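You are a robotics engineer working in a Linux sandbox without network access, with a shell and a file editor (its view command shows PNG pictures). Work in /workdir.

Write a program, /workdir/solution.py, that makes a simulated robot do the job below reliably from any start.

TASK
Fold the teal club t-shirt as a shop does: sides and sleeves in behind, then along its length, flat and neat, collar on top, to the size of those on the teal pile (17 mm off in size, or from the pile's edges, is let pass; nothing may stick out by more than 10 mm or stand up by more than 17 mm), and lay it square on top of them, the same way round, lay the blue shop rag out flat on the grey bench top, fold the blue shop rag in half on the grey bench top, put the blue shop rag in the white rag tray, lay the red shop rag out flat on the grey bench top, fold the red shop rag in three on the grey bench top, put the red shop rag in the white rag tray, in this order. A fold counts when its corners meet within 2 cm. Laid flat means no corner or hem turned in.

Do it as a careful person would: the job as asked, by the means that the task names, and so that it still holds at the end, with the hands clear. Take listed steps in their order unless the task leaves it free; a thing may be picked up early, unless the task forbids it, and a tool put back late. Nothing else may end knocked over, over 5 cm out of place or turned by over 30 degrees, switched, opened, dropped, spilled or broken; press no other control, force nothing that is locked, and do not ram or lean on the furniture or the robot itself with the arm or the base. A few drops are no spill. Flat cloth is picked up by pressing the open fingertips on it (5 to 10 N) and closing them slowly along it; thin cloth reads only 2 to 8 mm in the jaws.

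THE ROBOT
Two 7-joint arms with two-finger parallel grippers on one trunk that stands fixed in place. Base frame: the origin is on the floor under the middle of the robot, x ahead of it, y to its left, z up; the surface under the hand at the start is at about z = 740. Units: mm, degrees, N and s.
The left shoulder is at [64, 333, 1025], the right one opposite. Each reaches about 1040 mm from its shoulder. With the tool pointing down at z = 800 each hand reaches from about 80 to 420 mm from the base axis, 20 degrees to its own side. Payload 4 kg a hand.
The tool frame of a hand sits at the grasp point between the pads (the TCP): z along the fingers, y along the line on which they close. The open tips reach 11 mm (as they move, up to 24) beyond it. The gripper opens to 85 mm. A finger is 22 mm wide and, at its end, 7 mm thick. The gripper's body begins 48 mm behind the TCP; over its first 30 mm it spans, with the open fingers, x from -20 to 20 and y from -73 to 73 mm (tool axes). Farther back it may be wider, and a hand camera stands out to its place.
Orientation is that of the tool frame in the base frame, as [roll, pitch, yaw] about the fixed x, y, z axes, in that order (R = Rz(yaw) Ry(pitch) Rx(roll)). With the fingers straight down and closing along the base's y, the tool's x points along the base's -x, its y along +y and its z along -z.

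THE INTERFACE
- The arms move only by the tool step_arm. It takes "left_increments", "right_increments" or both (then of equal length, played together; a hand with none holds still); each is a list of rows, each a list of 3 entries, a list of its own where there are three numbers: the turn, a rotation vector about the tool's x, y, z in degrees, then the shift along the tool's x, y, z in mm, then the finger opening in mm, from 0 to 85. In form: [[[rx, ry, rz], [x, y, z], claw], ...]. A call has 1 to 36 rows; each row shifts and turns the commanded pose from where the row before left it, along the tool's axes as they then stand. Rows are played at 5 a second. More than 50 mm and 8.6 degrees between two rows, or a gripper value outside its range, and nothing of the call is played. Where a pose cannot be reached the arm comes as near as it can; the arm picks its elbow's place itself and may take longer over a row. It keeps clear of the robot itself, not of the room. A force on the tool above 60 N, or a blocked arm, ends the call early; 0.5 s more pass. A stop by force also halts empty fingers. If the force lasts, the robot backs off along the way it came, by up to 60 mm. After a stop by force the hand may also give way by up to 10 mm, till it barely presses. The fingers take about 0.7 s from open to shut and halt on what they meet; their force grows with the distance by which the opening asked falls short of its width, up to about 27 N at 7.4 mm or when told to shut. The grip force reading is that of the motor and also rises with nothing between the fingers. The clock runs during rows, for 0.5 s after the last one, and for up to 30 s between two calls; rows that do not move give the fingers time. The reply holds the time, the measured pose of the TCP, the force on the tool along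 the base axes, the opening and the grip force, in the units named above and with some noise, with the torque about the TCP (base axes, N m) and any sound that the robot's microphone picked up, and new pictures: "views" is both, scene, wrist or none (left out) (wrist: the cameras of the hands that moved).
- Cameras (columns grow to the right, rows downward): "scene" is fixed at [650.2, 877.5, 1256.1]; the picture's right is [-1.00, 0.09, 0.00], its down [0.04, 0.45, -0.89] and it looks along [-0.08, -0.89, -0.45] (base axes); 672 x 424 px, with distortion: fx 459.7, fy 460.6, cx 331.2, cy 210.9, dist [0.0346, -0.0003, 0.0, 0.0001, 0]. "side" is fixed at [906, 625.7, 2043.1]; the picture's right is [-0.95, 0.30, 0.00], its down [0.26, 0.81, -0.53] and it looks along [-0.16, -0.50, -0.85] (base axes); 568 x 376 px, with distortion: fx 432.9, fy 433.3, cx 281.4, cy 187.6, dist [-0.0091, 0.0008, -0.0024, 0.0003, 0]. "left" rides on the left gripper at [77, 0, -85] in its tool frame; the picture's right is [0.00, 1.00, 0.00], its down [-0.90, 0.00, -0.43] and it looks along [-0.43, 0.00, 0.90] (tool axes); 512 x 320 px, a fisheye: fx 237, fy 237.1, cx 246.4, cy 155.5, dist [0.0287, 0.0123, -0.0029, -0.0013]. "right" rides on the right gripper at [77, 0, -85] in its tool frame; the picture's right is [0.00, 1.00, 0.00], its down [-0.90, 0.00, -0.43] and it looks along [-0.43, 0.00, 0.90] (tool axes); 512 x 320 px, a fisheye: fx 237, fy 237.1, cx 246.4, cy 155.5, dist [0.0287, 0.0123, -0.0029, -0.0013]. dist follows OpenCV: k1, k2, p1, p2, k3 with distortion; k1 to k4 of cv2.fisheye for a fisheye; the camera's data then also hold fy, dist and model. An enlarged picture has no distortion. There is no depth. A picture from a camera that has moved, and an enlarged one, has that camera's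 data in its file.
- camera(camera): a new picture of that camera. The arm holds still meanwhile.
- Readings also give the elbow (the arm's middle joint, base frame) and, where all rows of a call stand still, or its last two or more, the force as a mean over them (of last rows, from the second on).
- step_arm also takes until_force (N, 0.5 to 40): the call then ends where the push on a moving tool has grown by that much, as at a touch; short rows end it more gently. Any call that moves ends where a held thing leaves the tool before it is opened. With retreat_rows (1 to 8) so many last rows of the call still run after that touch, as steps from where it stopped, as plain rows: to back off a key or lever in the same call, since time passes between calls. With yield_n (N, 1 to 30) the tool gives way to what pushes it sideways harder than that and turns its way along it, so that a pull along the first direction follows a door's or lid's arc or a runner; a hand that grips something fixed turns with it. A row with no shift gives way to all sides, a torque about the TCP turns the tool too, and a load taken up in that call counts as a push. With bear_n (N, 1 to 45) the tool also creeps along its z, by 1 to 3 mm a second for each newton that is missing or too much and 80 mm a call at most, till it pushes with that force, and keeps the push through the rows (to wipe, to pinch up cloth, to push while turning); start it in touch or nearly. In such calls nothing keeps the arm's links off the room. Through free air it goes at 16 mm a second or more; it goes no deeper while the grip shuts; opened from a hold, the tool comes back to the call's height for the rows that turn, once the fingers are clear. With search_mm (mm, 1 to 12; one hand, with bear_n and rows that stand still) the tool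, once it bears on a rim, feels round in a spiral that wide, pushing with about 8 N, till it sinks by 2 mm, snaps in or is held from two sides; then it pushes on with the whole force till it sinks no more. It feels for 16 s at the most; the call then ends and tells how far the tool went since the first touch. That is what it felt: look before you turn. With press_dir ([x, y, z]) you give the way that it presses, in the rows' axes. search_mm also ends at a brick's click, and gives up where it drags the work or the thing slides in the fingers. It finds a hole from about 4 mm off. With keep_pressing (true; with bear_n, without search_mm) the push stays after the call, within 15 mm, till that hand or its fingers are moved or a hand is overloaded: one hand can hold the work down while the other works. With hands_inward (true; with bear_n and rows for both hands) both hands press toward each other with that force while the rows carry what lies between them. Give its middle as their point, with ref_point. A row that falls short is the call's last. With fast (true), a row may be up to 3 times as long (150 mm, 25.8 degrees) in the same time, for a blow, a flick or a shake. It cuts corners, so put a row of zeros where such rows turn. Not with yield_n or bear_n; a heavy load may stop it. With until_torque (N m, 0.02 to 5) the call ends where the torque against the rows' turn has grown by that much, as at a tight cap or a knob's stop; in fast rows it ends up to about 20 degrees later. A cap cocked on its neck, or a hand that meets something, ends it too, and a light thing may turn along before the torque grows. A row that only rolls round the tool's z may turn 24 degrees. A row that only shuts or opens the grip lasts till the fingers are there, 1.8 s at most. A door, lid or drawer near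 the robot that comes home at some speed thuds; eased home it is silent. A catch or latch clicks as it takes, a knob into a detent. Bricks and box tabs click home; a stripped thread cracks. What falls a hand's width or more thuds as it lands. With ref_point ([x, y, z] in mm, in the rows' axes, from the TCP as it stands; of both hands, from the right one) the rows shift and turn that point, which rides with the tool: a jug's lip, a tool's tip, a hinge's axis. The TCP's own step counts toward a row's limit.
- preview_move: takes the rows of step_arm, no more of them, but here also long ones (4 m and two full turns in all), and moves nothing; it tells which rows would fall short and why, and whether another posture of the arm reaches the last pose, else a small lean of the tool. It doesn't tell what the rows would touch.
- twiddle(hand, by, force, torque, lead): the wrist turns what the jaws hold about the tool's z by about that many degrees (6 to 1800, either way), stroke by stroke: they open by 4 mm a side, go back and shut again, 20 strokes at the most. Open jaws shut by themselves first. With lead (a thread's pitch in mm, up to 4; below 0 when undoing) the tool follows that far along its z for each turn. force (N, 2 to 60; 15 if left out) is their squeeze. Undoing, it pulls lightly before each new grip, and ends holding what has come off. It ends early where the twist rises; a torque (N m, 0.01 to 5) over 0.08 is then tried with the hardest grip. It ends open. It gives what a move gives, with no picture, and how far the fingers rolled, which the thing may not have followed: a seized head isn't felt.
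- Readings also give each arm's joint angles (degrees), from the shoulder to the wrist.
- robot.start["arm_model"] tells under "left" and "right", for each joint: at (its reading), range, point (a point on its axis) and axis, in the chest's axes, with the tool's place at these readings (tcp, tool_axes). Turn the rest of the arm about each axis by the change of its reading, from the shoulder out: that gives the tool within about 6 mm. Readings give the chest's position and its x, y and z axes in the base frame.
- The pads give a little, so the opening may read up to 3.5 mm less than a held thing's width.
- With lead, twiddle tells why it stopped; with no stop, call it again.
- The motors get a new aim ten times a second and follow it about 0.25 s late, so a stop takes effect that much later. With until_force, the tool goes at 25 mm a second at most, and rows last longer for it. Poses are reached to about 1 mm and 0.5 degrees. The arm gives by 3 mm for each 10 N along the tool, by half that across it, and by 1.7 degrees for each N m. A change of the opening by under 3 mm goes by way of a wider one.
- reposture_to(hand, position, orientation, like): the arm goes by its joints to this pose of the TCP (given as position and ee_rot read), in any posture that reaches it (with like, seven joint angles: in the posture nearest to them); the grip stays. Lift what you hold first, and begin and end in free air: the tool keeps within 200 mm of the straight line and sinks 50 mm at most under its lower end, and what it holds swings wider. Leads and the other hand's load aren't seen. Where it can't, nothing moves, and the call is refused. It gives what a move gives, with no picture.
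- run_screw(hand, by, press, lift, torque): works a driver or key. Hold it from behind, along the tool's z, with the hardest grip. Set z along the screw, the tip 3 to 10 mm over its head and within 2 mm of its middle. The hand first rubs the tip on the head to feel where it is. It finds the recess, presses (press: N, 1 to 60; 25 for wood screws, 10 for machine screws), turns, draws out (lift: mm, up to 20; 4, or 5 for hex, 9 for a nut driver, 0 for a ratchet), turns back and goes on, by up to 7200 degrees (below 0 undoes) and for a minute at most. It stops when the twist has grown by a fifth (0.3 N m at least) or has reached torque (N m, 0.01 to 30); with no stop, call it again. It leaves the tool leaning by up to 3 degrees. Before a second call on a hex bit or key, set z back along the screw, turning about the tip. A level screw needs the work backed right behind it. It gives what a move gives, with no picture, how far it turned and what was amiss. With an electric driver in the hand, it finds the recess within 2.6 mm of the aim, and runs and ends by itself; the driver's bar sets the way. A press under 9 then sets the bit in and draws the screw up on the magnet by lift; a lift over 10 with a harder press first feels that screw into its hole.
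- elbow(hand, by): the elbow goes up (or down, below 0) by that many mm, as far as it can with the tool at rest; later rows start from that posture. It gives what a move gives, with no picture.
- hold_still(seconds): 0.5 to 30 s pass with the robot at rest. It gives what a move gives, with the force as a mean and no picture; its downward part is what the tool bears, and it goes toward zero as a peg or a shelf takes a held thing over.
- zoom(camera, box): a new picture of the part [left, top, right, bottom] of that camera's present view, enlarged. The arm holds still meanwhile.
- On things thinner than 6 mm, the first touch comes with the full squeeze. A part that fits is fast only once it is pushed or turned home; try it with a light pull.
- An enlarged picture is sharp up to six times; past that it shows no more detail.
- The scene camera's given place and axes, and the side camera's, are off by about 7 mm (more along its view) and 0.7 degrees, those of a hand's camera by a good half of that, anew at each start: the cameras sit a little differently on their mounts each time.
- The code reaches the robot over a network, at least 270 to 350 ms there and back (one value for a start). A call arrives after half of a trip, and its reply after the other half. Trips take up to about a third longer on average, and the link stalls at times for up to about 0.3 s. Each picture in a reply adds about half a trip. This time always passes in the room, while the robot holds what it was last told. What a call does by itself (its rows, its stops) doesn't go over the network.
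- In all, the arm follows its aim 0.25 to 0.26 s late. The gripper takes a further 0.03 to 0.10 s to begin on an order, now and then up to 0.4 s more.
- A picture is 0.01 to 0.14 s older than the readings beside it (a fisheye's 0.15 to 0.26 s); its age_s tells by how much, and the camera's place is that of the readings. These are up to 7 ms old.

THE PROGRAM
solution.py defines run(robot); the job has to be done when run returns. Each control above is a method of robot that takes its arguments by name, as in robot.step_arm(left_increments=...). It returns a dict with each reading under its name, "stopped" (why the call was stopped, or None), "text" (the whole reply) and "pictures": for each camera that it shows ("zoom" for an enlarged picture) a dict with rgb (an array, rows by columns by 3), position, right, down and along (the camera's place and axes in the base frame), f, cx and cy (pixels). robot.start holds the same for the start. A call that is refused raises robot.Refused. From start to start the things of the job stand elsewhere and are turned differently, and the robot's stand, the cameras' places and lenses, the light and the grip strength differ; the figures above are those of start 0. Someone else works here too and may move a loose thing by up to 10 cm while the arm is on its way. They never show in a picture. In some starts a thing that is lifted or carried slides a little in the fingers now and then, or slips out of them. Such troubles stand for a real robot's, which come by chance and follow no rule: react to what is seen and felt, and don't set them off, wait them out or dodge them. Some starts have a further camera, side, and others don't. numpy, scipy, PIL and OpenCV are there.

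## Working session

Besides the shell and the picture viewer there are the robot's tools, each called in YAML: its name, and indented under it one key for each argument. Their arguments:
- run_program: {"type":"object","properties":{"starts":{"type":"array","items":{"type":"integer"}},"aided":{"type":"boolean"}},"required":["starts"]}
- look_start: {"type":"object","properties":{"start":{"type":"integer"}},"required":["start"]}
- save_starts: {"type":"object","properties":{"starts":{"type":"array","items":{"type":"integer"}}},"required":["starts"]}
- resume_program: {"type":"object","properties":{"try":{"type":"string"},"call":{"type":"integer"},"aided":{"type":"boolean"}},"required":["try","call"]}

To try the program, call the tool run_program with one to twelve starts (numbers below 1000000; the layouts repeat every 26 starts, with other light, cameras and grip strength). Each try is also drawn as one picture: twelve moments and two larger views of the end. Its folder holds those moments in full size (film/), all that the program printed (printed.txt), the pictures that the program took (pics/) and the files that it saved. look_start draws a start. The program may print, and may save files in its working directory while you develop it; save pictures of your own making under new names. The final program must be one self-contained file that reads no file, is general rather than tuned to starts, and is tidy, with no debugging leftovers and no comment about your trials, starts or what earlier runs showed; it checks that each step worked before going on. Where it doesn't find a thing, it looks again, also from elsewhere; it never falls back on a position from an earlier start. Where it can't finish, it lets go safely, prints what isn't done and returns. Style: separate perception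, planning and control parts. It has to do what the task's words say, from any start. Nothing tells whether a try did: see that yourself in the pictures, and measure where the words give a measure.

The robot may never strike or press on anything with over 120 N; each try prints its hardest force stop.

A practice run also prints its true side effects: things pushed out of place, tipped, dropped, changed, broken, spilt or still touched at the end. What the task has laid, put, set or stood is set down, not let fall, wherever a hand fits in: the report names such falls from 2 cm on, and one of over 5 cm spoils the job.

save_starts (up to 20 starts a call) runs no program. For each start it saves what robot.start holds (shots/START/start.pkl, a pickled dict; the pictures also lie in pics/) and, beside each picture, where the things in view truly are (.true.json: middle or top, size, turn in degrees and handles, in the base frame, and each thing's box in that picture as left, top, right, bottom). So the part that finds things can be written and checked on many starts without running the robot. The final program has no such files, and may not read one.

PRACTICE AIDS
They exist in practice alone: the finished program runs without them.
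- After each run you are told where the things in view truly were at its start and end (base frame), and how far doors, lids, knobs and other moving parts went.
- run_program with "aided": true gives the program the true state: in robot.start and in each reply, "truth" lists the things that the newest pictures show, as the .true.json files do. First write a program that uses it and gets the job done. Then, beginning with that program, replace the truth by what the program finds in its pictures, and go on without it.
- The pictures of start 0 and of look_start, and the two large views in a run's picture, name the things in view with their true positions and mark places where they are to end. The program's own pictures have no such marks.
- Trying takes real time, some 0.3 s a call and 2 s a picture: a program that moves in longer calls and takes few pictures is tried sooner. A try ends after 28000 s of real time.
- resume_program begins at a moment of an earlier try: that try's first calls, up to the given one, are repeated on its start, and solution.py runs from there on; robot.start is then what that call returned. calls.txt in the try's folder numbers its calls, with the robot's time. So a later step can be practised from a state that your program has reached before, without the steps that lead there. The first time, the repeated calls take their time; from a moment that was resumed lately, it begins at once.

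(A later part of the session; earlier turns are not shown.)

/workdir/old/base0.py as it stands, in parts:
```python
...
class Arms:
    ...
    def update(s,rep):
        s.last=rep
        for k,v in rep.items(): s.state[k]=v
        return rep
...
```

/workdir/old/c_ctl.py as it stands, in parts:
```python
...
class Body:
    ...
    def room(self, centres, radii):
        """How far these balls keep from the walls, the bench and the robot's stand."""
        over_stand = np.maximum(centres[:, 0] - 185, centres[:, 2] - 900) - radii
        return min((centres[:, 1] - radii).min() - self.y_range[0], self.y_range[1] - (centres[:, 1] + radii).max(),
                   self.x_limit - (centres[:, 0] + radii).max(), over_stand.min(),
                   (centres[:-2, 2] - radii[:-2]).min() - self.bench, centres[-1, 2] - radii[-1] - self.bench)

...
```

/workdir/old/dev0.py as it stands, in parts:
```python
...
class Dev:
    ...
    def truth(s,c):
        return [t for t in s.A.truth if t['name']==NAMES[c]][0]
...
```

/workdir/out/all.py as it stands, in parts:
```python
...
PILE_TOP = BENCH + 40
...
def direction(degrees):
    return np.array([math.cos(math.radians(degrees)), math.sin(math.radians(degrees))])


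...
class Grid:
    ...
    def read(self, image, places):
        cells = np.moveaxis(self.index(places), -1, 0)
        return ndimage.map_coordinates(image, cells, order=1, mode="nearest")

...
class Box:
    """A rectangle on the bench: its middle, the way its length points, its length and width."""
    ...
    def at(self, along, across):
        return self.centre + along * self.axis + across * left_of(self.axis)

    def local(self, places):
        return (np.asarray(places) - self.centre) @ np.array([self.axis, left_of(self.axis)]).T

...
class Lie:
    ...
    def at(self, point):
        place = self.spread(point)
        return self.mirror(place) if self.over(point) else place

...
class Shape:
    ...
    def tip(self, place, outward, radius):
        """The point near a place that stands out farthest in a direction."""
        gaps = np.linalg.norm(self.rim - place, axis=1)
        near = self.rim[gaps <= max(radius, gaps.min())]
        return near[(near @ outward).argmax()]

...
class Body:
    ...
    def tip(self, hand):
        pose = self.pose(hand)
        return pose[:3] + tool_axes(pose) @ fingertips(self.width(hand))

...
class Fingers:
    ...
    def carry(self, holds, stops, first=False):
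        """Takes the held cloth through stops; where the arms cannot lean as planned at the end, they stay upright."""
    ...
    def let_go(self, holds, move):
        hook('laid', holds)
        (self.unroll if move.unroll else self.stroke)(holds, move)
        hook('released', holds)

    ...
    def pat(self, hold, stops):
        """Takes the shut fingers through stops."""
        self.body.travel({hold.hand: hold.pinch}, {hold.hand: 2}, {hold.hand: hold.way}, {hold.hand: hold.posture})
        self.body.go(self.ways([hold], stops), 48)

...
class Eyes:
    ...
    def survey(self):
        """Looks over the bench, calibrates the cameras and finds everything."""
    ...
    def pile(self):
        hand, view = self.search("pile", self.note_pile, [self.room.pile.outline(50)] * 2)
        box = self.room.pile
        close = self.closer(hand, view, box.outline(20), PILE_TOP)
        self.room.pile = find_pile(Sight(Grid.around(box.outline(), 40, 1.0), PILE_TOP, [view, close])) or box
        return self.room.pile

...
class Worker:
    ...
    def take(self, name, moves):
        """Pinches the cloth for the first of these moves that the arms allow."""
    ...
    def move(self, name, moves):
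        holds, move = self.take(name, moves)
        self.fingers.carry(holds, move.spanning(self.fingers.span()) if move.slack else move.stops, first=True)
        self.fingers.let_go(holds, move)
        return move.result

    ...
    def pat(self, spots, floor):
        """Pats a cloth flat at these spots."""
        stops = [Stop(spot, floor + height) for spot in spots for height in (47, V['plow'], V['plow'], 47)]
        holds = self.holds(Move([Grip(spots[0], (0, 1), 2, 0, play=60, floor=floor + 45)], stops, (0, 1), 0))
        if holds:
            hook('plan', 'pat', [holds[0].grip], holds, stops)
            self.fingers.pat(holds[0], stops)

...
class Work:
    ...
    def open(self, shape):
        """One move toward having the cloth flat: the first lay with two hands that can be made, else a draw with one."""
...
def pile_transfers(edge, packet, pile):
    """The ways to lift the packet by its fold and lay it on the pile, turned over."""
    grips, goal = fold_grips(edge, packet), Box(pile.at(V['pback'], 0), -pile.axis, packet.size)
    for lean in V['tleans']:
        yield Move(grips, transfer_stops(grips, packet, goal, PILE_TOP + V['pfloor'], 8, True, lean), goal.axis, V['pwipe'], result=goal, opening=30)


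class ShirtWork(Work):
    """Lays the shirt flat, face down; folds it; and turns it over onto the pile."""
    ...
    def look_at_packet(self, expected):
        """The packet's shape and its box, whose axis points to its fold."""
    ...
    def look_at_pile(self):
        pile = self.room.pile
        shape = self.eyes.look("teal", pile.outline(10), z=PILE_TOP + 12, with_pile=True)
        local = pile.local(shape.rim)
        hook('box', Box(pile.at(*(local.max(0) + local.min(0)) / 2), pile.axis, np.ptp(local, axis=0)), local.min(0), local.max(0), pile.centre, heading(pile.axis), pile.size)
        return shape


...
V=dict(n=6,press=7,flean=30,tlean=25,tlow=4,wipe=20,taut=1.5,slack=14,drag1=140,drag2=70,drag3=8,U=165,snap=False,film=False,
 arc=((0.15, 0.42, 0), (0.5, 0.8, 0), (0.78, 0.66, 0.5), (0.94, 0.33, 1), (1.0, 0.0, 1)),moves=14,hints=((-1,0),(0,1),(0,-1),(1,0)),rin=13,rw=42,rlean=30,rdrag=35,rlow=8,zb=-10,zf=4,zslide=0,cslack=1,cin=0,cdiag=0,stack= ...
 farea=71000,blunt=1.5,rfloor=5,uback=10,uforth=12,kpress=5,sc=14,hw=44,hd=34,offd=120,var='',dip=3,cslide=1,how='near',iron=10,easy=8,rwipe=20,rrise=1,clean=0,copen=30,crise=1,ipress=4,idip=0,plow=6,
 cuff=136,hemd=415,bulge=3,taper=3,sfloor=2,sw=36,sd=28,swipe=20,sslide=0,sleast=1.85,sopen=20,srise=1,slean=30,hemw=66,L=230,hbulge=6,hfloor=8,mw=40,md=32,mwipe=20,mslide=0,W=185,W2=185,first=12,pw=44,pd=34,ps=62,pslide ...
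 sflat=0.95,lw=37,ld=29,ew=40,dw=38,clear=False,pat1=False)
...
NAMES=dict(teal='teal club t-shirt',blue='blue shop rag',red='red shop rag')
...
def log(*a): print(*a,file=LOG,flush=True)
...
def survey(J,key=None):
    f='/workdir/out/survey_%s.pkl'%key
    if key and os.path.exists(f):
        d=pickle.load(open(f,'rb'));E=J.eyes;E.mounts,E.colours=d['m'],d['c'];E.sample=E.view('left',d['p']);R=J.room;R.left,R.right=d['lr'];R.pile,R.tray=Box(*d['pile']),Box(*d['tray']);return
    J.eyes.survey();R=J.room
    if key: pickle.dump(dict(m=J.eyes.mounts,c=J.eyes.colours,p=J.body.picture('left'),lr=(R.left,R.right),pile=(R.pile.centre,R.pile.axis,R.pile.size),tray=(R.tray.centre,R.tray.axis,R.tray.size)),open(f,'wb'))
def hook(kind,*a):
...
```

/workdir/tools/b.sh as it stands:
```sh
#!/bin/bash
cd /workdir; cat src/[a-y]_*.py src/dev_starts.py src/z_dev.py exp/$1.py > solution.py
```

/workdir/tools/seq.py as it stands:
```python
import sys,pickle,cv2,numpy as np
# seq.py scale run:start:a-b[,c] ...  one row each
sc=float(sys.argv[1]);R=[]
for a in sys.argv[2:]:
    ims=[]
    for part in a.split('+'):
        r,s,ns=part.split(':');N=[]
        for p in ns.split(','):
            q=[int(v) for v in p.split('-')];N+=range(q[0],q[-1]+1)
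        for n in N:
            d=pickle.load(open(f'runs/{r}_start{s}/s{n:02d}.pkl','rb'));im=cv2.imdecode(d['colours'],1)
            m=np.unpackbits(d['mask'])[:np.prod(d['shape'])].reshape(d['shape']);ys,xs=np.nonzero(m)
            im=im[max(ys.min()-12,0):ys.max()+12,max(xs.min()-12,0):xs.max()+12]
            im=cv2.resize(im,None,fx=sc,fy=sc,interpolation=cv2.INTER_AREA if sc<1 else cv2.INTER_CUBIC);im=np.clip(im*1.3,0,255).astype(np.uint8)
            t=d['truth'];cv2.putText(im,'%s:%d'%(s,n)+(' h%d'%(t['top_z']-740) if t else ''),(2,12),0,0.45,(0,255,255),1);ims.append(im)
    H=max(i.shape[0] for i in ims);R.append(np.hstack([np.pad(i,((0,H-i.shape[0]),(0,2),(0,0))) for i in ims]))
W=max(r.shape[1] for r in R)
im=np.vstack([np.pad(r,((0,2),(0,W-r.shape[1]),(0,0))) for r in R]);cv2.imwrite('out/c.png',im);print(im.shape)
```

View /workdir/out/c.png

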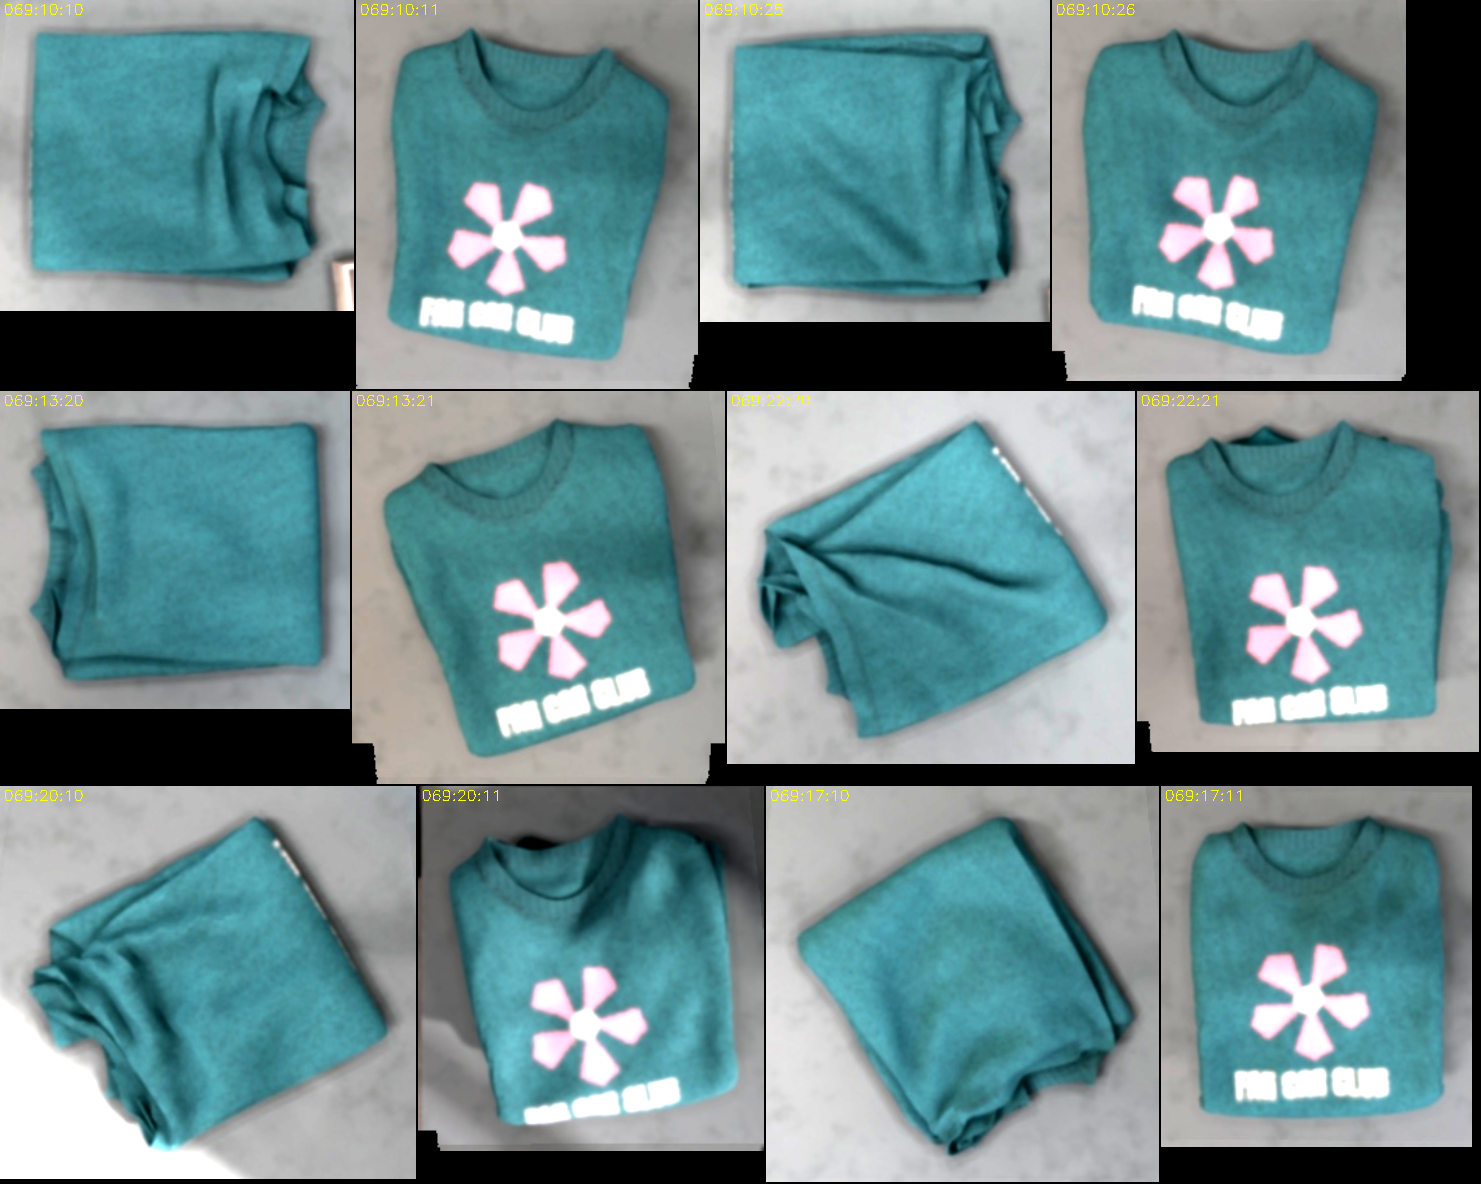

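```bash
cd /workdir; for s in 4 10 13 17 20 22; do echo == $s; grep -A16 "PLAN put the t-shirt" runs/069_start$s/log.txt | grep -E "PINCHED|LAID|AGAIN|^BOX" | tr '\n' ' '; echo; done; sed -n 150,178p runs/069_start10/log.txt | cut -c1-220; cat src/i_eyes.py
```

```text
== 4
PINCHED 6.3 8.0 LAID 5.5 7.0 
== 10
PINCHED 7.8 7.8 LAID 5.1 7.0 PINCHED 7.0 7.4 LAID 5.6 5.9 
== 13
PINCHED 7.3 7.5 LAID 7.2 6.7 
== 17
PINCHED 7.9 7.5 LAID 7.8 7.2 
== 20
PINCHED 8.6 7.8 LAID 7.8 6.8 PINCHED 6.8 8.3 LAID 5.9 7.1 
== 22
PINCHED 6.5 8.0 LAID 6.6 7.6 
BOX [494.6 -10.8] -91.0 [222.7 185.5] [1.6 3.9]
  #91 step_arm 11  t 329.1 l [ 394  537 1043] F[ 1.1  0.7 -0.3] w85.2 q[-9  7 32] r [ 389 -380 1080] F[-0.5  0.1 -0.2] w84.8 q[10  3 20]
  #92 camera left  t 
  #93 zoom left  t 
PLAN put the t-shirt on the pile #93 l [434. 101.] [179.  15.  -0.] -> [347. 609.] [ 83.  23. -19.] r [558.  99.] [179. -15.   0.] -> [333. 486.] [83.  6. 30.]
  #94 reposture_to 0  t 336.3 l [429  88 890] F[ 0.5  0.  -0.3] w85.2 q[52 22 16]
  #95 reposture_to 0  t 340.2 r [564  88 890] F[ 0.2 -0.7  0.1] w84.8 q[34 62 -4]
  #96 step_arm 4  t 342.6 l [429  89 773] F[-0.4  0.4  1.6] w45.0 q[50 37 14] r [564  86 773] F[ 0.1 -0.5  1.1] w44.6 q[35 75 -3]
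  #97 step_arm 11 {'bear_n': 7.0} t 347.0 l [429  87 773] F[-0.6  1.8  7.7] w7.8 q[50 37 14] r [565  88 773] F[0.3 0.2 5.9] w7.8 q[35 76 -3]
PINCHED 7.8 7.8
  #98 step_arm 36  t 355.9 l [ 492  365 1043] F[-0.2  0.4  0.4] w6.2 q[ 6 15 28] r [ 549  239 1039] F[ 0.8  0.6 -0.7] w7.0 q[43 50  3]
  #99 step_arm 35  t 363.8 l [338 616 820] F[ 2.  -0.4  3.8] w5.1 q[-86  41 -28] r [330 473 817] F[2.3 0.7 5.3] w7.0 q[74 68 14]
LAID 5.1 7.0
  #100 step_arm 7  t 368.1 l [308 619 874] F[0.5 0.7 0.3] w29.9 q[-100   38  -42] r [299 476 867] F[0.6 0.1 0.3] w29.6 q[77 64 16]
PLAN pat #100 l [324. 487.] [180.  -0.   0.] -> [475. 470.] [180.   0.   0.]
  #101 step_arm 1  t 369.3 l [308 619 890] F[-0.2 -0.1  0.4] w29.9 q[-102   37  -46] r [299 477 890] F[-0.5  0.5  0.9] w29.6 q[77 63 16]
  #102 step_arm 3  t 371.6 l [418 554 890] F[-0.1  0.2  0.5] w29.9 q[-86  38 -48] r [305 349 891] F[ 0.   0.7 -0.2] w29.6 q[73 45 10]
  #103 reposture_to 0  t 379.1 l [324 487 890] F[-0.5 -0.3 -0.2] w29.9 q[-32  14  -1]
  #104 reposture_to 0  t 384.4 r [ 390 -379 1080] F[ 0.3 -0.8  0.1] w29.6 q[-7  3  2]
  #105 step_arm 2  t 385.7 l [325 487 860] F[-0.1 -0.5  0.8] w2.5 q[-31  18   0] r [ 390 -379 1080] F[ 0.2  0.1 -0.4] w29.6 q[-7  3  2]
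  #106 step_arm 36  t 393.9 l [489 589 815] F[-0.6  0.   1.8] w2.1 q[-31  41   0]
  #107 step_arm 12  t 397.2 l [474 469 854] F[0.7 0.3 0.5] w2.6 q[-19  31   0]
  #108 step_arm 7  t 399.6 l [ 393  538 1044] F[0.4 0.1 0.6] w85.1 q[-35   6   2] r [ 390 -379 1080] F[0.8 0.  0.2] w85.6 q[-6  3  2]
  #109 camera left  t 
  #110 zoom left  t 
LOOK 11 teal t 399.6 area 44131 views 2 [[512.0, 586.0, 786.0], [483.0, 457.0, 785.0], [464.0, 546.0, 787.0], [474.0, 494.0, 792.0]] [531.0, 526.0, 783.0] open 0.31 top 815.0
PILE [{'name': 'folded club t-shirt', 'centre': [430.0, 535.0, 750.0], 'size': [189.0, 229.0, 21.0], 'yaw': -100.0, 'tilt': 0, 'foot_top_z': [738.0, 762.0]}]
BOX [421.2 536.1] -7.0 [240.3 212. ] [-122.  -107.4] [118.3 104.7] [423.2 537.3] -7.009384155273438 [214.5 178.3]
TROUBLE the t-shirt does not lie square on the pile


class Eyes:
    """Takes the hands' cameras to where they are needed and keeps the room up to date."""

    WHOLE = Grid((170, -760), (1010, 860), 3.0)
    SEARCH = [Box(centre, (1, 0), (380, 520)).outline()
              for centre in itertools.product((430, 760), (0, 400, -350))]

    def __init__(self, body):
        self.body, self.room = body, body.room
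        self.mounts, self.colours, self.sample = {}, {}, None

    def view(self, hand, picture):
        return View(picture, self.mounts[hand], self.colours[hand])

    def survey(self):
        """Looks over the bench, calibrates the cameras and finds everything."""
        body, room, shots = self.body, self.room, []
        for x, ys, height, turn in ((480, (460, -330), 540, 0), (620, (290, -290), 480, 80), (660, (200, -200), 270, -50)):
            yaws = {h: 180 - turn * SIDE[h] for h in HANDS}
            body.travel({h: body.arms[h].posed((x, y, BENCH + height), yaws[h], -10 * direction(yaws[h]), CAMERA_ON_TOOL)
                         for h, y in zip(HANDS, ys)}, dict.fromkeys(HANDS, 85))
            shots += [(h, body.picture(h)) for h in HANDS]
            room.right = bench_end(Sight(self.WHOLE, BENCH, [View(shots[1][1], bench_colour=bench_colour(View(shots[1][1])))]), -1) + 15
        self.mounts = calibrate(shots)
        self.colours = {h: bench_colour(View(picture)) for h, picture in shots[2:4]}
        views = [self.view(*shot) for shot in shots]
        self.sample = views[0]
        room.left = bench_end(Sight(self.WHOLE, BENCH, views[:1]), 1)
        room.right = bench_end(Sight(self.WHOLE, BENCH, views[1:2]), -1)
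        self.note_pile(views[0])
        self.note_tray(views[1])
        if not room.pile:
            self.search("pile", self.note_pile)
        if not room.tray:
            self.search("tray", self.note_tray)
        sight = Sight(self.WHOLE, BENCH + 3, views[:4])
        for cloth in CLOTHS:
            mask = self.patch(sight, cloth)
            if mask is not None:
                room.cloths[cloth] = Shape(sight, mask)

    def glance(self, outline):
        """A view of as much of an outline as can be seen at once, and the hand that has it."""
        for hand, pose in camera_poses(self.body.arms, self.sample, outline)[:6]:
            try:
                self.body.travel({hand: pose}, dict.fromkeys(HANDS, 85))
            except Trouble:
                continue
            return hand, self.view(hand, self.body.picture(hand))
        raise Trouble("no camera can be brought there")

    def closer(self, hand, view, outline, z):
        """An enlarged view of an outline."""
        spots = view.project(outline, z)
        size = np.array(view.rgb.shape[1::-1]) - 1
        box = [*np.clip(spots.min(0) - 10, 0, size - 40), *np.clip(spots.max(0) + 10, 40, size)]
        return self.view(hand, self.body.enlarged(hand, box))

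    def search(self, name, note, first=()):
        for outline in [*first, *self.SEARCH]:
            hand, view = self.glance(outline)
            if note(view):
                return hand, view
        raise Lost(f"the {name} is not to be found")

    def note_pile(self, view):
        known = self.room.pile
        found = find_pile(Sight(self.WHOLE, PILE_TOP, [view]), known.centre if known else None)
        if found and view.sees(found.outline(5), PILE_TOP).all() and np.abs(found.size - PILE_SIZE).max() < 22:
            self.room.pile = found
            return True
        return False

    def note_tray(self, view):
        wall = view.meet(view.rays((400.0, self.room.right), BENCH), TRAY_RIM)[1]
        found = find_tray(Sight(self.WHOLE, TRAY_RIM, [view]), wall)
        if found and view.sees(found.outline(), TRAY_RIM).sum() >= 3:
            self.room.tray = found
            return True
        return False

    def pile(self):
        hand, view = self.search("pile", self.note_pile, [self.room.pile.outline(50)] * 2)
        box = self.room.pile
        close = self.closer(hand, view, box.outline(20), PILE_TOP)
        self.room.pile = find_pile(Sight(Grid.around(box.outline(), 40, 1.0), PILE_TOP, [view, close])) or box
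        return self.room.pile

    def tray(self):
        self.search("tray", self.note_tray, [self.room.tray.outline(30)] * 2)
        return self.room.tray

    def patch(self, sight, cloth, with_pile=False):
        places = sight.grid.places()
        without = (places[..., 1] > self.room.left + 60) | (places[..., 1] < self.room.right - 30)
        if cloth == "teal" and not with_pile:
            without |= sight.taken_by(self.room.pile, PILE_TOP)
        found = sight.cloths(cloth, 4000, without)
        return found[0] if found else None

    def look(self, cloth, expected=None, z=BENCH + 3, with_pile=False):
        """The shape of a cloth, from as many views as it takes to see all of it."""
        if expected is None and cloth in self.room.cloths:
            expected = self.room.cloths[cloth].rim
        areas = list(self.SEARCH) if expected is None else [Box.around(expected, (1, 0)).outline(25), *self.SEARCH]
        views, outline = [], None
        for _ in range(len(areas) + 2):
            if outline is None and not areas:
                break
            hand, view = self.glance(areas.pop(0) if outline is None else outline)
            views.append(view)
            sight = Sight(self.WHOLE, z, views)
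            mask = self.patch(sight, cloth, with_pile)
            if mask is None:
                continue
            cut, points = sight.cut_off(mask), sight.grid.points(mask)
            if len(cut) and len(views) < 4:
                outline = Box.around(cut, (1, 0)).outline(70)
                continue
            views.append(self.closer(hand, view, points, z))
            sight = Sight(Grid.around(points, 70, 1.0), z, views)
            mask = self.patch(sight, cloth, with_pile)
            if mask is not None:
                self.room.cloths[cloth] = Shape(sight, mask)
                hook('look', cloth, self.room.cloths[cloth], views)
                return self.room.cloths[cloth]
        raise Lost(f"the {CLOTHS[cloth]} is not to be found")
```

```bash
cd /workdir; cat > exp/e27.py <<'E'
def profile(J,shape):
    L=J.room.pile.local(shape.rim);return ['%d:%.0f..%.0f'%(a,L[np.abs(L[:,0]-a)<8,1].min(),L[np.abs(L[:,0]-a)<8,1].max()) for a in(-90,-45,0,45,75)],np.ptp(L,axis=0)
def main(J,start):
    k=int(open('/workdir/exp/count').read());open('/workdir/exp/count','w').write(str(k+1))
    S=eval(open('/workdir/exp/spec.txt').read().split('\n')[k]);R=D['R'];print(S);log('SPEC',S)
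    key,c,a=S.pop('at',('s10',(494.6,-10.8),-91));survey(J,key);V.update(S);W=ShirtWork(J,-1)
    shape,packet=W.look_at_packet(Box(np.array(c),-direction(a),(223,186)));pile=J.room.pile
    J.move('put',pile_transfers(shape.edge,packet,pile));print(D['w'])
    shape=W.look_at_pile();print('laid',*profile(J,shape),R.truth[NAMES['teal']]['top_z'],R.t)
    if S.get('pat'):
        J.pat([pile.at(*spot) for spot in W.PATS], PILE_TOP + 3);shape=W.look_at_pile();print('patted',*profile(J,shape),R.truth[NAMES['teal']]['top_z'],R.t)
E
cat > exp/spec.txt <<'E'
dict(ps=40,pat=1)
dict(ps=78)
dict(ps=62)
E
echo 0 > exp/count; tools/b.sh e27
```

```text
(no output)
```

resume_program:
  try: "069_start10"
  call: 93
  aided: true

```text
start 10: the program ran to its end; ended at 410 s after 29 calls; force stops 0; side effects: none; picture: runs/070_start10/film.png
truly, at the start (base frame, mm): teal club t-shirt middle [393.0, 90.0, 772.0], its own corners (two of the hem, then the upper outer ends) [[376.0, 167.0, 741.0], [395.0, 97.0, 741.0], [303.0, 26.0, 741.0], [460.0, 155.0, 741.0]], the middle of its top edge [383.0, 3.0, 745.0], 20% lying open; blue shop rag middle [630.0, 498.0, 758.0], its own corners [[679.0, 426.0, 741.0], [665.0, 538.0, 741.0], [534.0, 519.0, 772.0], [557.0, 398.0, 741.0]], 29% lying open; grey bench top top [610.0, 90.0, 740.0], turned -90.0 degrees; white rag tray top [331.0, -306.0, 744.0], turned -84.0 degrees; red shop rag middle [587.0, -344.0, 761.0], its own corners [[575.0, -344.0, 741.0], [520.0, -306.0, 761.0], [517.0, -348.0, 768.0], [706.0, -402.0, 752.0]], 22% lying open; white rag tray middle [331.0, -306.0, 754.0], turned -84.0 degrees
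truly, at the end (base frame, mm): teal club t-shirt middle [414.0, 535.0, 793.0], its own corners (two of the hem, then the upper outer ends) [[517.0, 571.0, 787.0], [490.0, 472.0, 787.0], [472.0, 556.0, 795.0], [436.0, 475.0, 799.0]], the middle of its top edge [527.0, 511.0, 783.0], 29% lying open; blue shop rag middle [827.0, 622.0, 752.0], its own corners [[770.0, 608.0, 750.0], [896.0, 645.0, 764.0], [813.0, 527.0, 741.0], [806.0, 498.0, 745.0]], 34% lying open; grey bench top top [610.0, 90.0, 740.0], turned -90.0 degrees; white rag tray top [331.0, -306.0, 744.0], turned -84.0 degrees; red shop rag middle [585.0, -338.0, 757.0], its own corners [[575.0, -344.0, 741.0], [520.0, -312.0, 759.0], [509.0, -332.0, 762.0], [709.0, -389.0, 756.0]], 24% lying open; folded club t-shirt middle [420.0, 538.0, 771.0], turned -97.0 degrees; folded club t-shirt middle [430.0, 535.0, 750.0], turned -100.0 degrees; white rag tray middle [331.0, -306.0, 754.0], turned -84.0 degrees
{'ps': 40, 'pat': 1}
[[6.4, 7.8], [5.3, 6.1]]
laid ['-90:-89..86', '-45:-100..85', '0:-111..87', '45:-116..88', '75:-117..89'] [237.8 208.8] 817.0 390.9
patted ['-90:-90..88', '-45:-99..86', '0:-109..88', '45:-115..89', '75:-117..92'] [240.  209.3] 813.0 409.0
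```

```bash
cd /workdir; ls runs/070_start10 runs/070_start10/film; cat runs/070_start10/log.txt | cut -c1-200 | tail -42 | head -24
```

```text
runs/070_start10:
calls.txt
film
film.png
log.txt
o01.jpg
o02.jpg
o03.jpg
pics
printed.txt
s01.pkl
s02.pkl
s03.pkl
solution.py

runs/070_start10/film:
00_0s.png
01_16s.png
02_36s.png
03_73s.png
04_97s.png
05_123s.png
06_164s.png
07_197s.png
08_237s.png
09_287s.png
10_349s.png
11_410s.png
SPEC {'ps': 40, 'pat': 1}
  #1 step_arm 6  t 332.2 l [ 419  461 1184] F[-0.8  0.7  0.9] w85.3 q[ 0  2 25] r [ 419 -330 1185] F[0.5 0.6 0.8] w85.1 q[14 -1 14]
  #2 camera left  t 
  #3 camera right  t 
  #4 step_arm 13  t 336.7 l [ 610  350 1122] F[-0.4  0.7 -0.6] w85.3 q[-3 34 12] r [ 611 -349 1121] F[ 0.1  1.2 -0.2] w85.1 q[-4 34 10]
  #5 camera left  t 
  #6 camera right  t 
  #7 step_arm 19  t 342.6 l [621 155 914] F[-0.3  0.9  1. ] w85.3 q[44 47 44] r [ 620 -154  913] F[-1.1 -0.7 -0.3] w85.1 q[44 46 43]
  #8 camera left  t 
  #9 camera right  t 
  #10 camera left  t 
  #11 step_arm 11  t 349.1 l [ 389  399 1080] F[0.5 0.2 0.8] w85.3 q[37  4 53] r [ 412  -12 1043] F[-0.5 -0.4  0.5] w85.1 q[70 20 33]
  #12 camera right  t 
  #13 zoom right  t 
LOOK 1 teal t 349.1 area 39372 views 2 [[465.0, -108.0, 745.0], [534.0, -105.0, 752.0], [470.0, -26.0, 753.0], [540.0, -19.0, 756.0]] [481.0, -110.0, 742.0] open 0.27 top 788.0
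BOX [494.7 -10.7] -91.0 [222.3 184.3] [1.6 4.5]
PLAN put #13 l [457. 102.] [179.  30.  -1.] -> [347. 589.] [ 82.  20. -35.] r [537. 100.] [179. -15.   0.] -> [335. 510.] [82.  9. 35.]
  #14 reposture_to 0  t 355.4 r [542  88 889] F[0.5 0.4 0. ] w85.1 q[35 62 -4]
  #15 reposture_to 0  t 359.8 l [446  90 890] F[ 0.3  0.4 -1.3] w85.3 q[81 26 47]
  #16 step_arm 4  t 361.6 l [447  91 773] F[0.9 0.7 0.7] w44.8 q[68 43 31] r [542  88 772] F[1.1 0.7 1.3] w44.8 q[35 71 -4]
  #17 step_arm 11 {'bear_n': 7.0} t 365.5 l [447  91 773] F[0.7 0.3 9.8] w6.4 q[67 43 31] r [543  88 774] F[-1.3 -0.7  8.1] w7.8 q[35 71 -4]
PINCHED 6.4 7.8
  #18 step_arm 36  t 373.8 l [ 510  397 1042] F[-0.8 -0.2 -0.1] w5.3 q[ 5 28 54] r [ 536  300 1039] F[ 1.3  0.1 -0.2] w6.1 q[48 52  5]
  #19 step_arm 33  t 381.2 l [339 602 817] F[ 1.  -1.   3.2] w5.3 q[-82  49 -22] r [333 496 817] F[2.5 0.4 7.2] w6.1 q[75 69 15]
```

View /workdir/runs/070_start10/film.png

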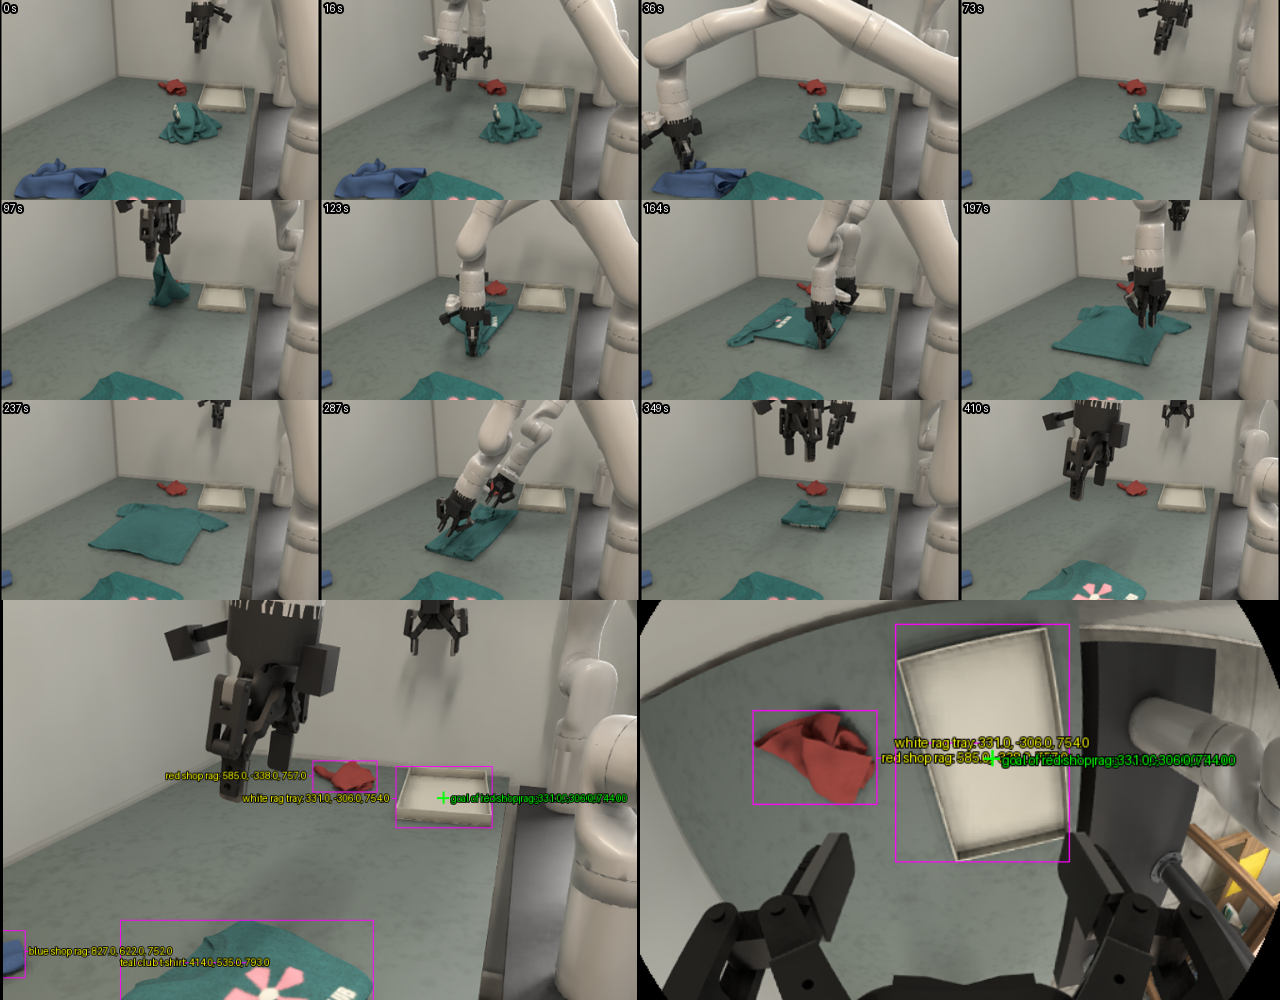

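```bash
cd /workdir; cat > exp/e27.py <<'E'
def profile(J,shape):
    L=J.room.pile.local(shape.rim);return ['%d:%.0f..%.0f'%(a,L[np.abs(L[:,0]-a)<8,1].min(),L[np.abs(L[:,0]-a)<8,1].max()) for a in(-90,-45,0,45,75)],np.ptp(L,axis=0)
def filmed(J,move,cuts):
    holds,move=J.take('put',[move]);a=0
    for b in cuts+[len(move.stops)]:
        J.fingers.carry(holds,move.stops[a:b],first=a==0);a=b
        if b<len(move.stops):
            m=(J.body.tip('left')+J.body.tip('right'))/2;D['focus']=np.array([m+(x,y,z) for x in(-130,130) for y in(-60,60) for z in(20,-240)]);V['film']=1;hook('film');V['film']=0
            t=D['R'].truth[NAMES['teal']];print(b,m.round(),(np.array(t['own_corners'])-m).round().tolist())
    J.fingers.let_go(holds,move)
def main(J,start):
    k=int(open('/workdir/exp/count').read());open('/workdir/exp/count','w').write(str(k+1))
    S=eval(open('/workdir/exp/spec.txt').read().split('\n')[k]);R=D['R'];print(S);log('SPEC',S)
    key,c,a=S.pop('at',('s10',(494.6,-10.8),-91));survey(J,key);V.update(S);W=ShirtWork(J,-1)
    shape,packet=W.look_at_packet(Box(np.array(c),-direction(a),(223,186)));pile=J.room.pile
    if S.get('cuts'): filmed(J,next(pile_transfers(shape.edge,packet,pile)),S['cuts'])
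    else: J.move('put',pile_transfers(shape.edge,packet,pile))
    print(D['w'])
    shape=W.look_at_pile();print('laid',*profile(J,shape),R.truth[NAMES['teal']]['top_z'],R.t)
    if S.get('pat'):
        J.pat([pile.at(*spot) for spot in W.PATS], PILE_TOP + 3);shape=W.look_at_pile();print('patted',*profile(J,shape),R.truth[NAMES['teal']]['top_z'],R.t)
E
cat > exp/spec.txt <<'E'
dict(ps=76,cuts=[2,3,4,6,8])
E
echo 0 > exp/count; tools/b.sh e27
```

```text
(no output)
```

resume_program:
  try: "069_start10"
  call: 93
  aided: true

```text
start 10: the program ran to its end; ended at 387 s after 25 calls; force stops 0; side effects: none; picture: runs/071_start10/film.png
truly, at the start (base frame, mm): teal club t-shirt middle [393.0, 90.0, 772.0], its own corners (two of the hem, then the upper outer ends) [[376.0, 167.0, 741.0], [395.0, 97.0, 741.0], [303.0, 26.0, 741.0], [460.0, 155.0, 741.0]], the middle of its top edge [383.0, 3.0, 745.0], 20% lying open; blue shop rag middle [630.0, 498.0, 758.0], its own corners [[679.0, 426.0, 741.0], [665.0, 538.0, 741.0], [534.0, 519.0, 772.0], [557.0, 398.0, 741.0]], 29% lying open; grey bench top top [610.0, 90.0, 740.0], turned -90.0 degrees; white rag tray top [331.0, -306.0, 744.0], turned -84.0 degrees; red shop rag middle [587.0, -344.0, 761.0], its own corners [[575.0, -344.0, 741.0], [520.0, -306.0, 761.0], [517.0, -348.0, 768.0], [706.0, -402.0, 752.0]], 22% lying open; white rag tray middle [331.0, -306.0, 754.0], turned -84.0 degrees
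truly, at the end (base frame, mm): teal club t-shirt middle [418.0, 541.0, 797.0], its own corners (two of the hem, then the upper outer ends) [[521.0, 605.0, 792.0], [476.0, 456.0, 786.0], [449.0, 537.0, 787.0], [490.0, 526.0, 782.0]], the middle of its top edge [535.0, 526.0, 783.0], 30% lying open; blue shop rag middle [827.0, 622.0, 752.0], its own corners [[770.0, 608.0, 750.0], [896.0, 645.0, 764.0], [813.0, 527.0, 741.0], [806.0, 498.0, 745.0]], 34% lying open; grey bench top top [610.0, 90.0, 740.0], turned -90.0 degrees; white rag tray top [331.0, -306.0, 744.0], turned -84.0 degrees; red shop rag middle [585.0, -338.0, 757.0], its own corners [[575.0, -344.0, 741.0], [520.0, -312.0, 759.0], [509.0, -332.0, 762.0], [709.0, -389.0, 756.0]], 24% lying open; folded club t-shirt middle [420.0, 539.0, 771.0], turned -97.0 degrees; folded club t-shirt middle [430.0, 535.0, 750.0], turned -100.0 degrees; white rag tray middle [331.0, -306.0, 754.0], turned -84.0 degrees
{'ps': 76, 'cuts': [2, 3, 4, 6, 8]}
2 [494. -26. 886.] [[-26.0, -74.0, -142.0], [46.0, -69.0, -136.0], [-21.0, -13.0, -113.0], [47.0, -14.0, -101.0]]
3 [492. -84. 953.] [[-58.0, -14.0, -192.0], [64.0, -12.0, -174.0], [-22.0, -5.0, -125.0], [39.0, 5.0, -132.0]]
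4 [ 494.  -83. 1021.] [[-64.0, -19.0, -193.0], [62.0, -15.0, -178.0], [-24.0, -9.0, -127.0], [35.0, 1.0, -137.0]]
6 [ 516.  219. 1021.] [[-64.0, 30.0, -192.0], [31.0, -56.0, -171.0], [-25.0, 2.0, -123.0], [21.0, -23.0, -142.0]]
8 [ 540.  523. 1023.] [[-11.0, 69.0, -196.0], [-17.0, -64.0, -166.0], [-12.0, 12.0, -124.0], [-1.0, -21.0, -155.0]]
[[7.0, 7.9], [5.6, 6.2]]
laid ['-90:-90..90', '-45:-98..98', '0:-106..107', '45:-109..111', '75:-104..109'] [242.8 220.4] 817.0 385.7
```

```bash
cd /workdir; python3 -c "
import cv2,glob,numpy as np
I=[cv2.imread(f) for f in sorted(glob.glob('runs/071_start10/f*.jpg'))];H=max(i.shape[0] for i in I)
I=[np.pad(i,((0,H-i.shape[0]),(0,0),(0,0))) for i in I];I+= [I[0]*0]*(-len(I)%3)
cv2.imwrite('out/c.png',np.vstack([np.hstack(I[i:i+3]) for i in range(0,len(I),3)]))"
```

```text
(no output)
```

View /workdir/out/c.png

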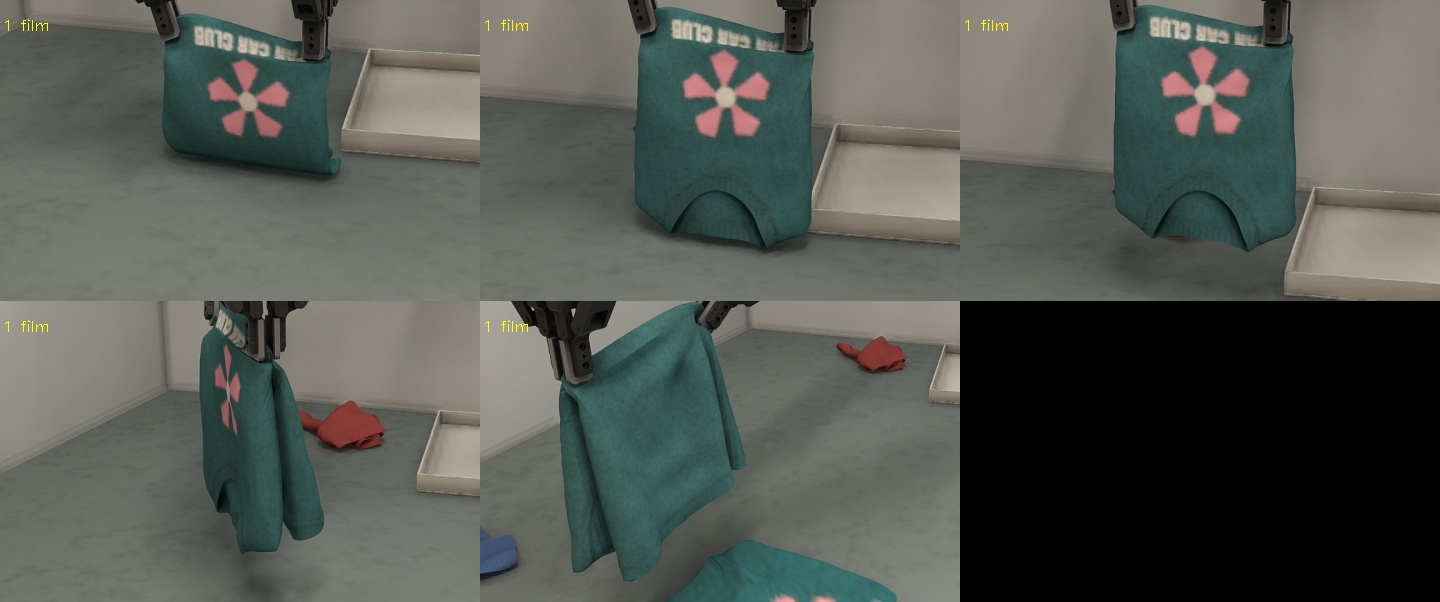

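```bash
cd /workdir; python3 tools/seq.py 0.6 069:20:45-52 069:20:53-60; python3 -c "
import cv2;print(cv2.imread('/workdir/out/c.png').shape)"; grep -E "LOOK|KIND|TROUBLE|PINCHED|CORNERS|VAR" runs/069_start20/log.txt | awk '/VAR red/{p=1} p' | cut -c1-170 | head -70
```

```text
(296, 1707, 3)
(296, 1707, 3)
VAR red
LOOK 45 red t 1233.3 area 17239 views 2 [[575.0, -444.0, 741.0], [519.0, -404.0, 761.0], [518.0, -448.0, 769.0], [706.0, -503.0, 752.0]] None open 0.23 top 798.0
CORNERS
KIND draw
PINCHED 8.5
LOOK 46 red t 1262.7 area 32547 views 2 [[537.0, -11.0, 742.0], [503.0, -105.0, 741.0], [604.0, 4.0, 752.0], [569.0, 218.0, 764.0]] None open 0.43 top 771.0
CORNERS [ 503. -102.] 3 [160.  94.] [635.  -6.] 23 [188. 160.]
KIND slant
PINCHED 2.8 5.2
LOOK 47 red t 1303.7 area 30132 views 3 [[635.0, -91.0, 757.0], [560.0, -166.0, 741.0], [715.0, -49.0, 743.0], [660.0, 160.0, 754.0]] None open 0.41 top 774.0
CORNERS [ 560. -163.] 6 [85. 66.]
KIND draw
PINCHED 7.4
LOOK 48 red t 1334.3 area 29183 views 2 [[486.0, 245.0, 743.0], [537.0, 66.0, 762.0], [525.0, -69.0, 745.0], [560.0, 22.0, 741.0]] None open 0.4 top 765.0
CORNERS [547. 259.] 33 [59. 65.] [487. 245.] 13 [192.  57.]
KIND ends
PINCHED 7.9 1.9
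LOOK 49 red t 1371.7 area 43535 views 2 [[626.0, 231.0, 743.0], [539.0, 68.0, 741.0], [615.0, -130.0, 741.0], [454.0, 25.0, 752.0]] None open 0.6 top 765.0
CORNERS [624. 230.] 22 [254.  71.]
KIND draw
PINCHED 3.1
LOOK 50 red t 1399.0 area 39613 views 2 [[464.0, 99.0, 741.0], [627.0, -51.0, 741.0], [495.0, -14.0, 741.0], [525.0, 232.0, 741.0]] None open 0.53 top 767.0
CORNERS [596. 235.] 25 [ 54. 266.] [466. 100.] 39 [31. 66.] [496. -13.] 10 [97. 89.]
KIND draw
PINCHED 2.0
LOOK 51 red t 1427.2 area 34355 views 2 [[591.0, -118.0, 742.0], [488.0, -22.0, 757.0], [546.0, 213.0, 764.0], [436.0, 25.0, 751.0]] None open 0.47 top 764.0
CORNERS
KIND draw
PINCHED 1.9
LOOK 52 red t 1452.5 area 36562 views 2 [[551.0, 217.0, 759.0], [578.0, -12.0, 746.0], [562.0, -142.0, 741.0], [530.0, 3.0, 746.0]] None open 0.5 top 764.0
CORNERS [ 560. -141.] 15 [ 75. 141.]
KIND draw
PINCHED 2.0
LOOK 53 red t 1478.8 area 25273 views 2 [[540.0, -102.0, 741.0], [596.0, 0.0, 750.0], [566.0, 221.0, 759.0], [577.0, 2.0, 750.0]] None open 0.34 top 774.0
CORNERS [ 540. -100.] 48 [32. 76.] [595.  -0.] 32 [40. 58.]
KIND ends
PINCHED 2.6 3.9
LOOK 54 red t 1514.8 area 25537 views 2 [[650.0, -169.0, 753.0], [519.0, -35.0, 741.0], [641.0, 178.0, 752.0], [536.0, 7.0, 752.0]] None open 0.36 top 776.0
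CORNERS [519. -32.] 18 [137. 159.]
KIND draw
PINCHED 2.2
LOOK 55 red t 1541.4 area 23214 views 2 [[491.0, 11.0, 753.0], [516.0, 257.0, 750.0], [486.0, 77.0, 747.0], [530.0, 243.0, 752.0]] None open 0.31 top 771.0
CORNERS [563. 274.] 24 [ 46. 155.] [513. 260.] 28 [157.  50.] [648. 141.] 6 [155. 172.]
KIND draw
PINCHED 5.8
LOOK 56 red t 1572.2 area 36699 views 2 [[553.0, 218.0, 766.0], [565.0, 33.0, 741.0], [656.0, -126.0, 752.0], [493.0, -30.0, 742.0]] None open 0.5 top 766.0
CORNERS [494. -29.] 13 [ 76. 136.] [ 658. -128.] 25 [ 54. 137.]
KIND draw
PINCHED 2.1
LOOK 57 red t 1604.9 area 25370 views 2 [[554.0, -106.0, 763.0], [555.0, 1.0, 759.0], [552.0, 241.0, 751.0], [541.0, 55.0, 741.0]] None open 0.35 top 774.0
CORNERS
KIND draw
PINCHED 3.1
LOOK 58 red t 1644.5 area 31698 views 2 [[560.0, 155.0, 769.0], [670.0, 148.0, 747.0], [461.0, 5.0, 741.0], [662.0, 145.0, 741.0]] None open 0.42 top 781.0
CORNERS [670. 151.] 14 [134. 232.]
KIND draw
PINCHED 2.7
LOOK 59 red t 1672.0 area 26736 views 2 [[538.0, -52.0, 762.0], [587.0, 12.0, 747.0], [600.0, 250.0, 751.0], [538.0, 26.0, 770.0]] None open 0.37 top 772.0
CORNERS
KIND ends
PINCHED 7.8 2.5
LOOK 60 red t 1704.0 area 31906 views 2 [[642.0, -159.0, 760.0], [552.0, -27.0, 745.0], [635.0, 194.0, 762.0], [465.0, 10.0, 741.0]] None open 0.45 top 766.0
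CORNERS [467.   9.] 6 [178. 243.]
KIND draw
PINCHED 3.2
TROUBLE the red rag does not come to lie flat
```

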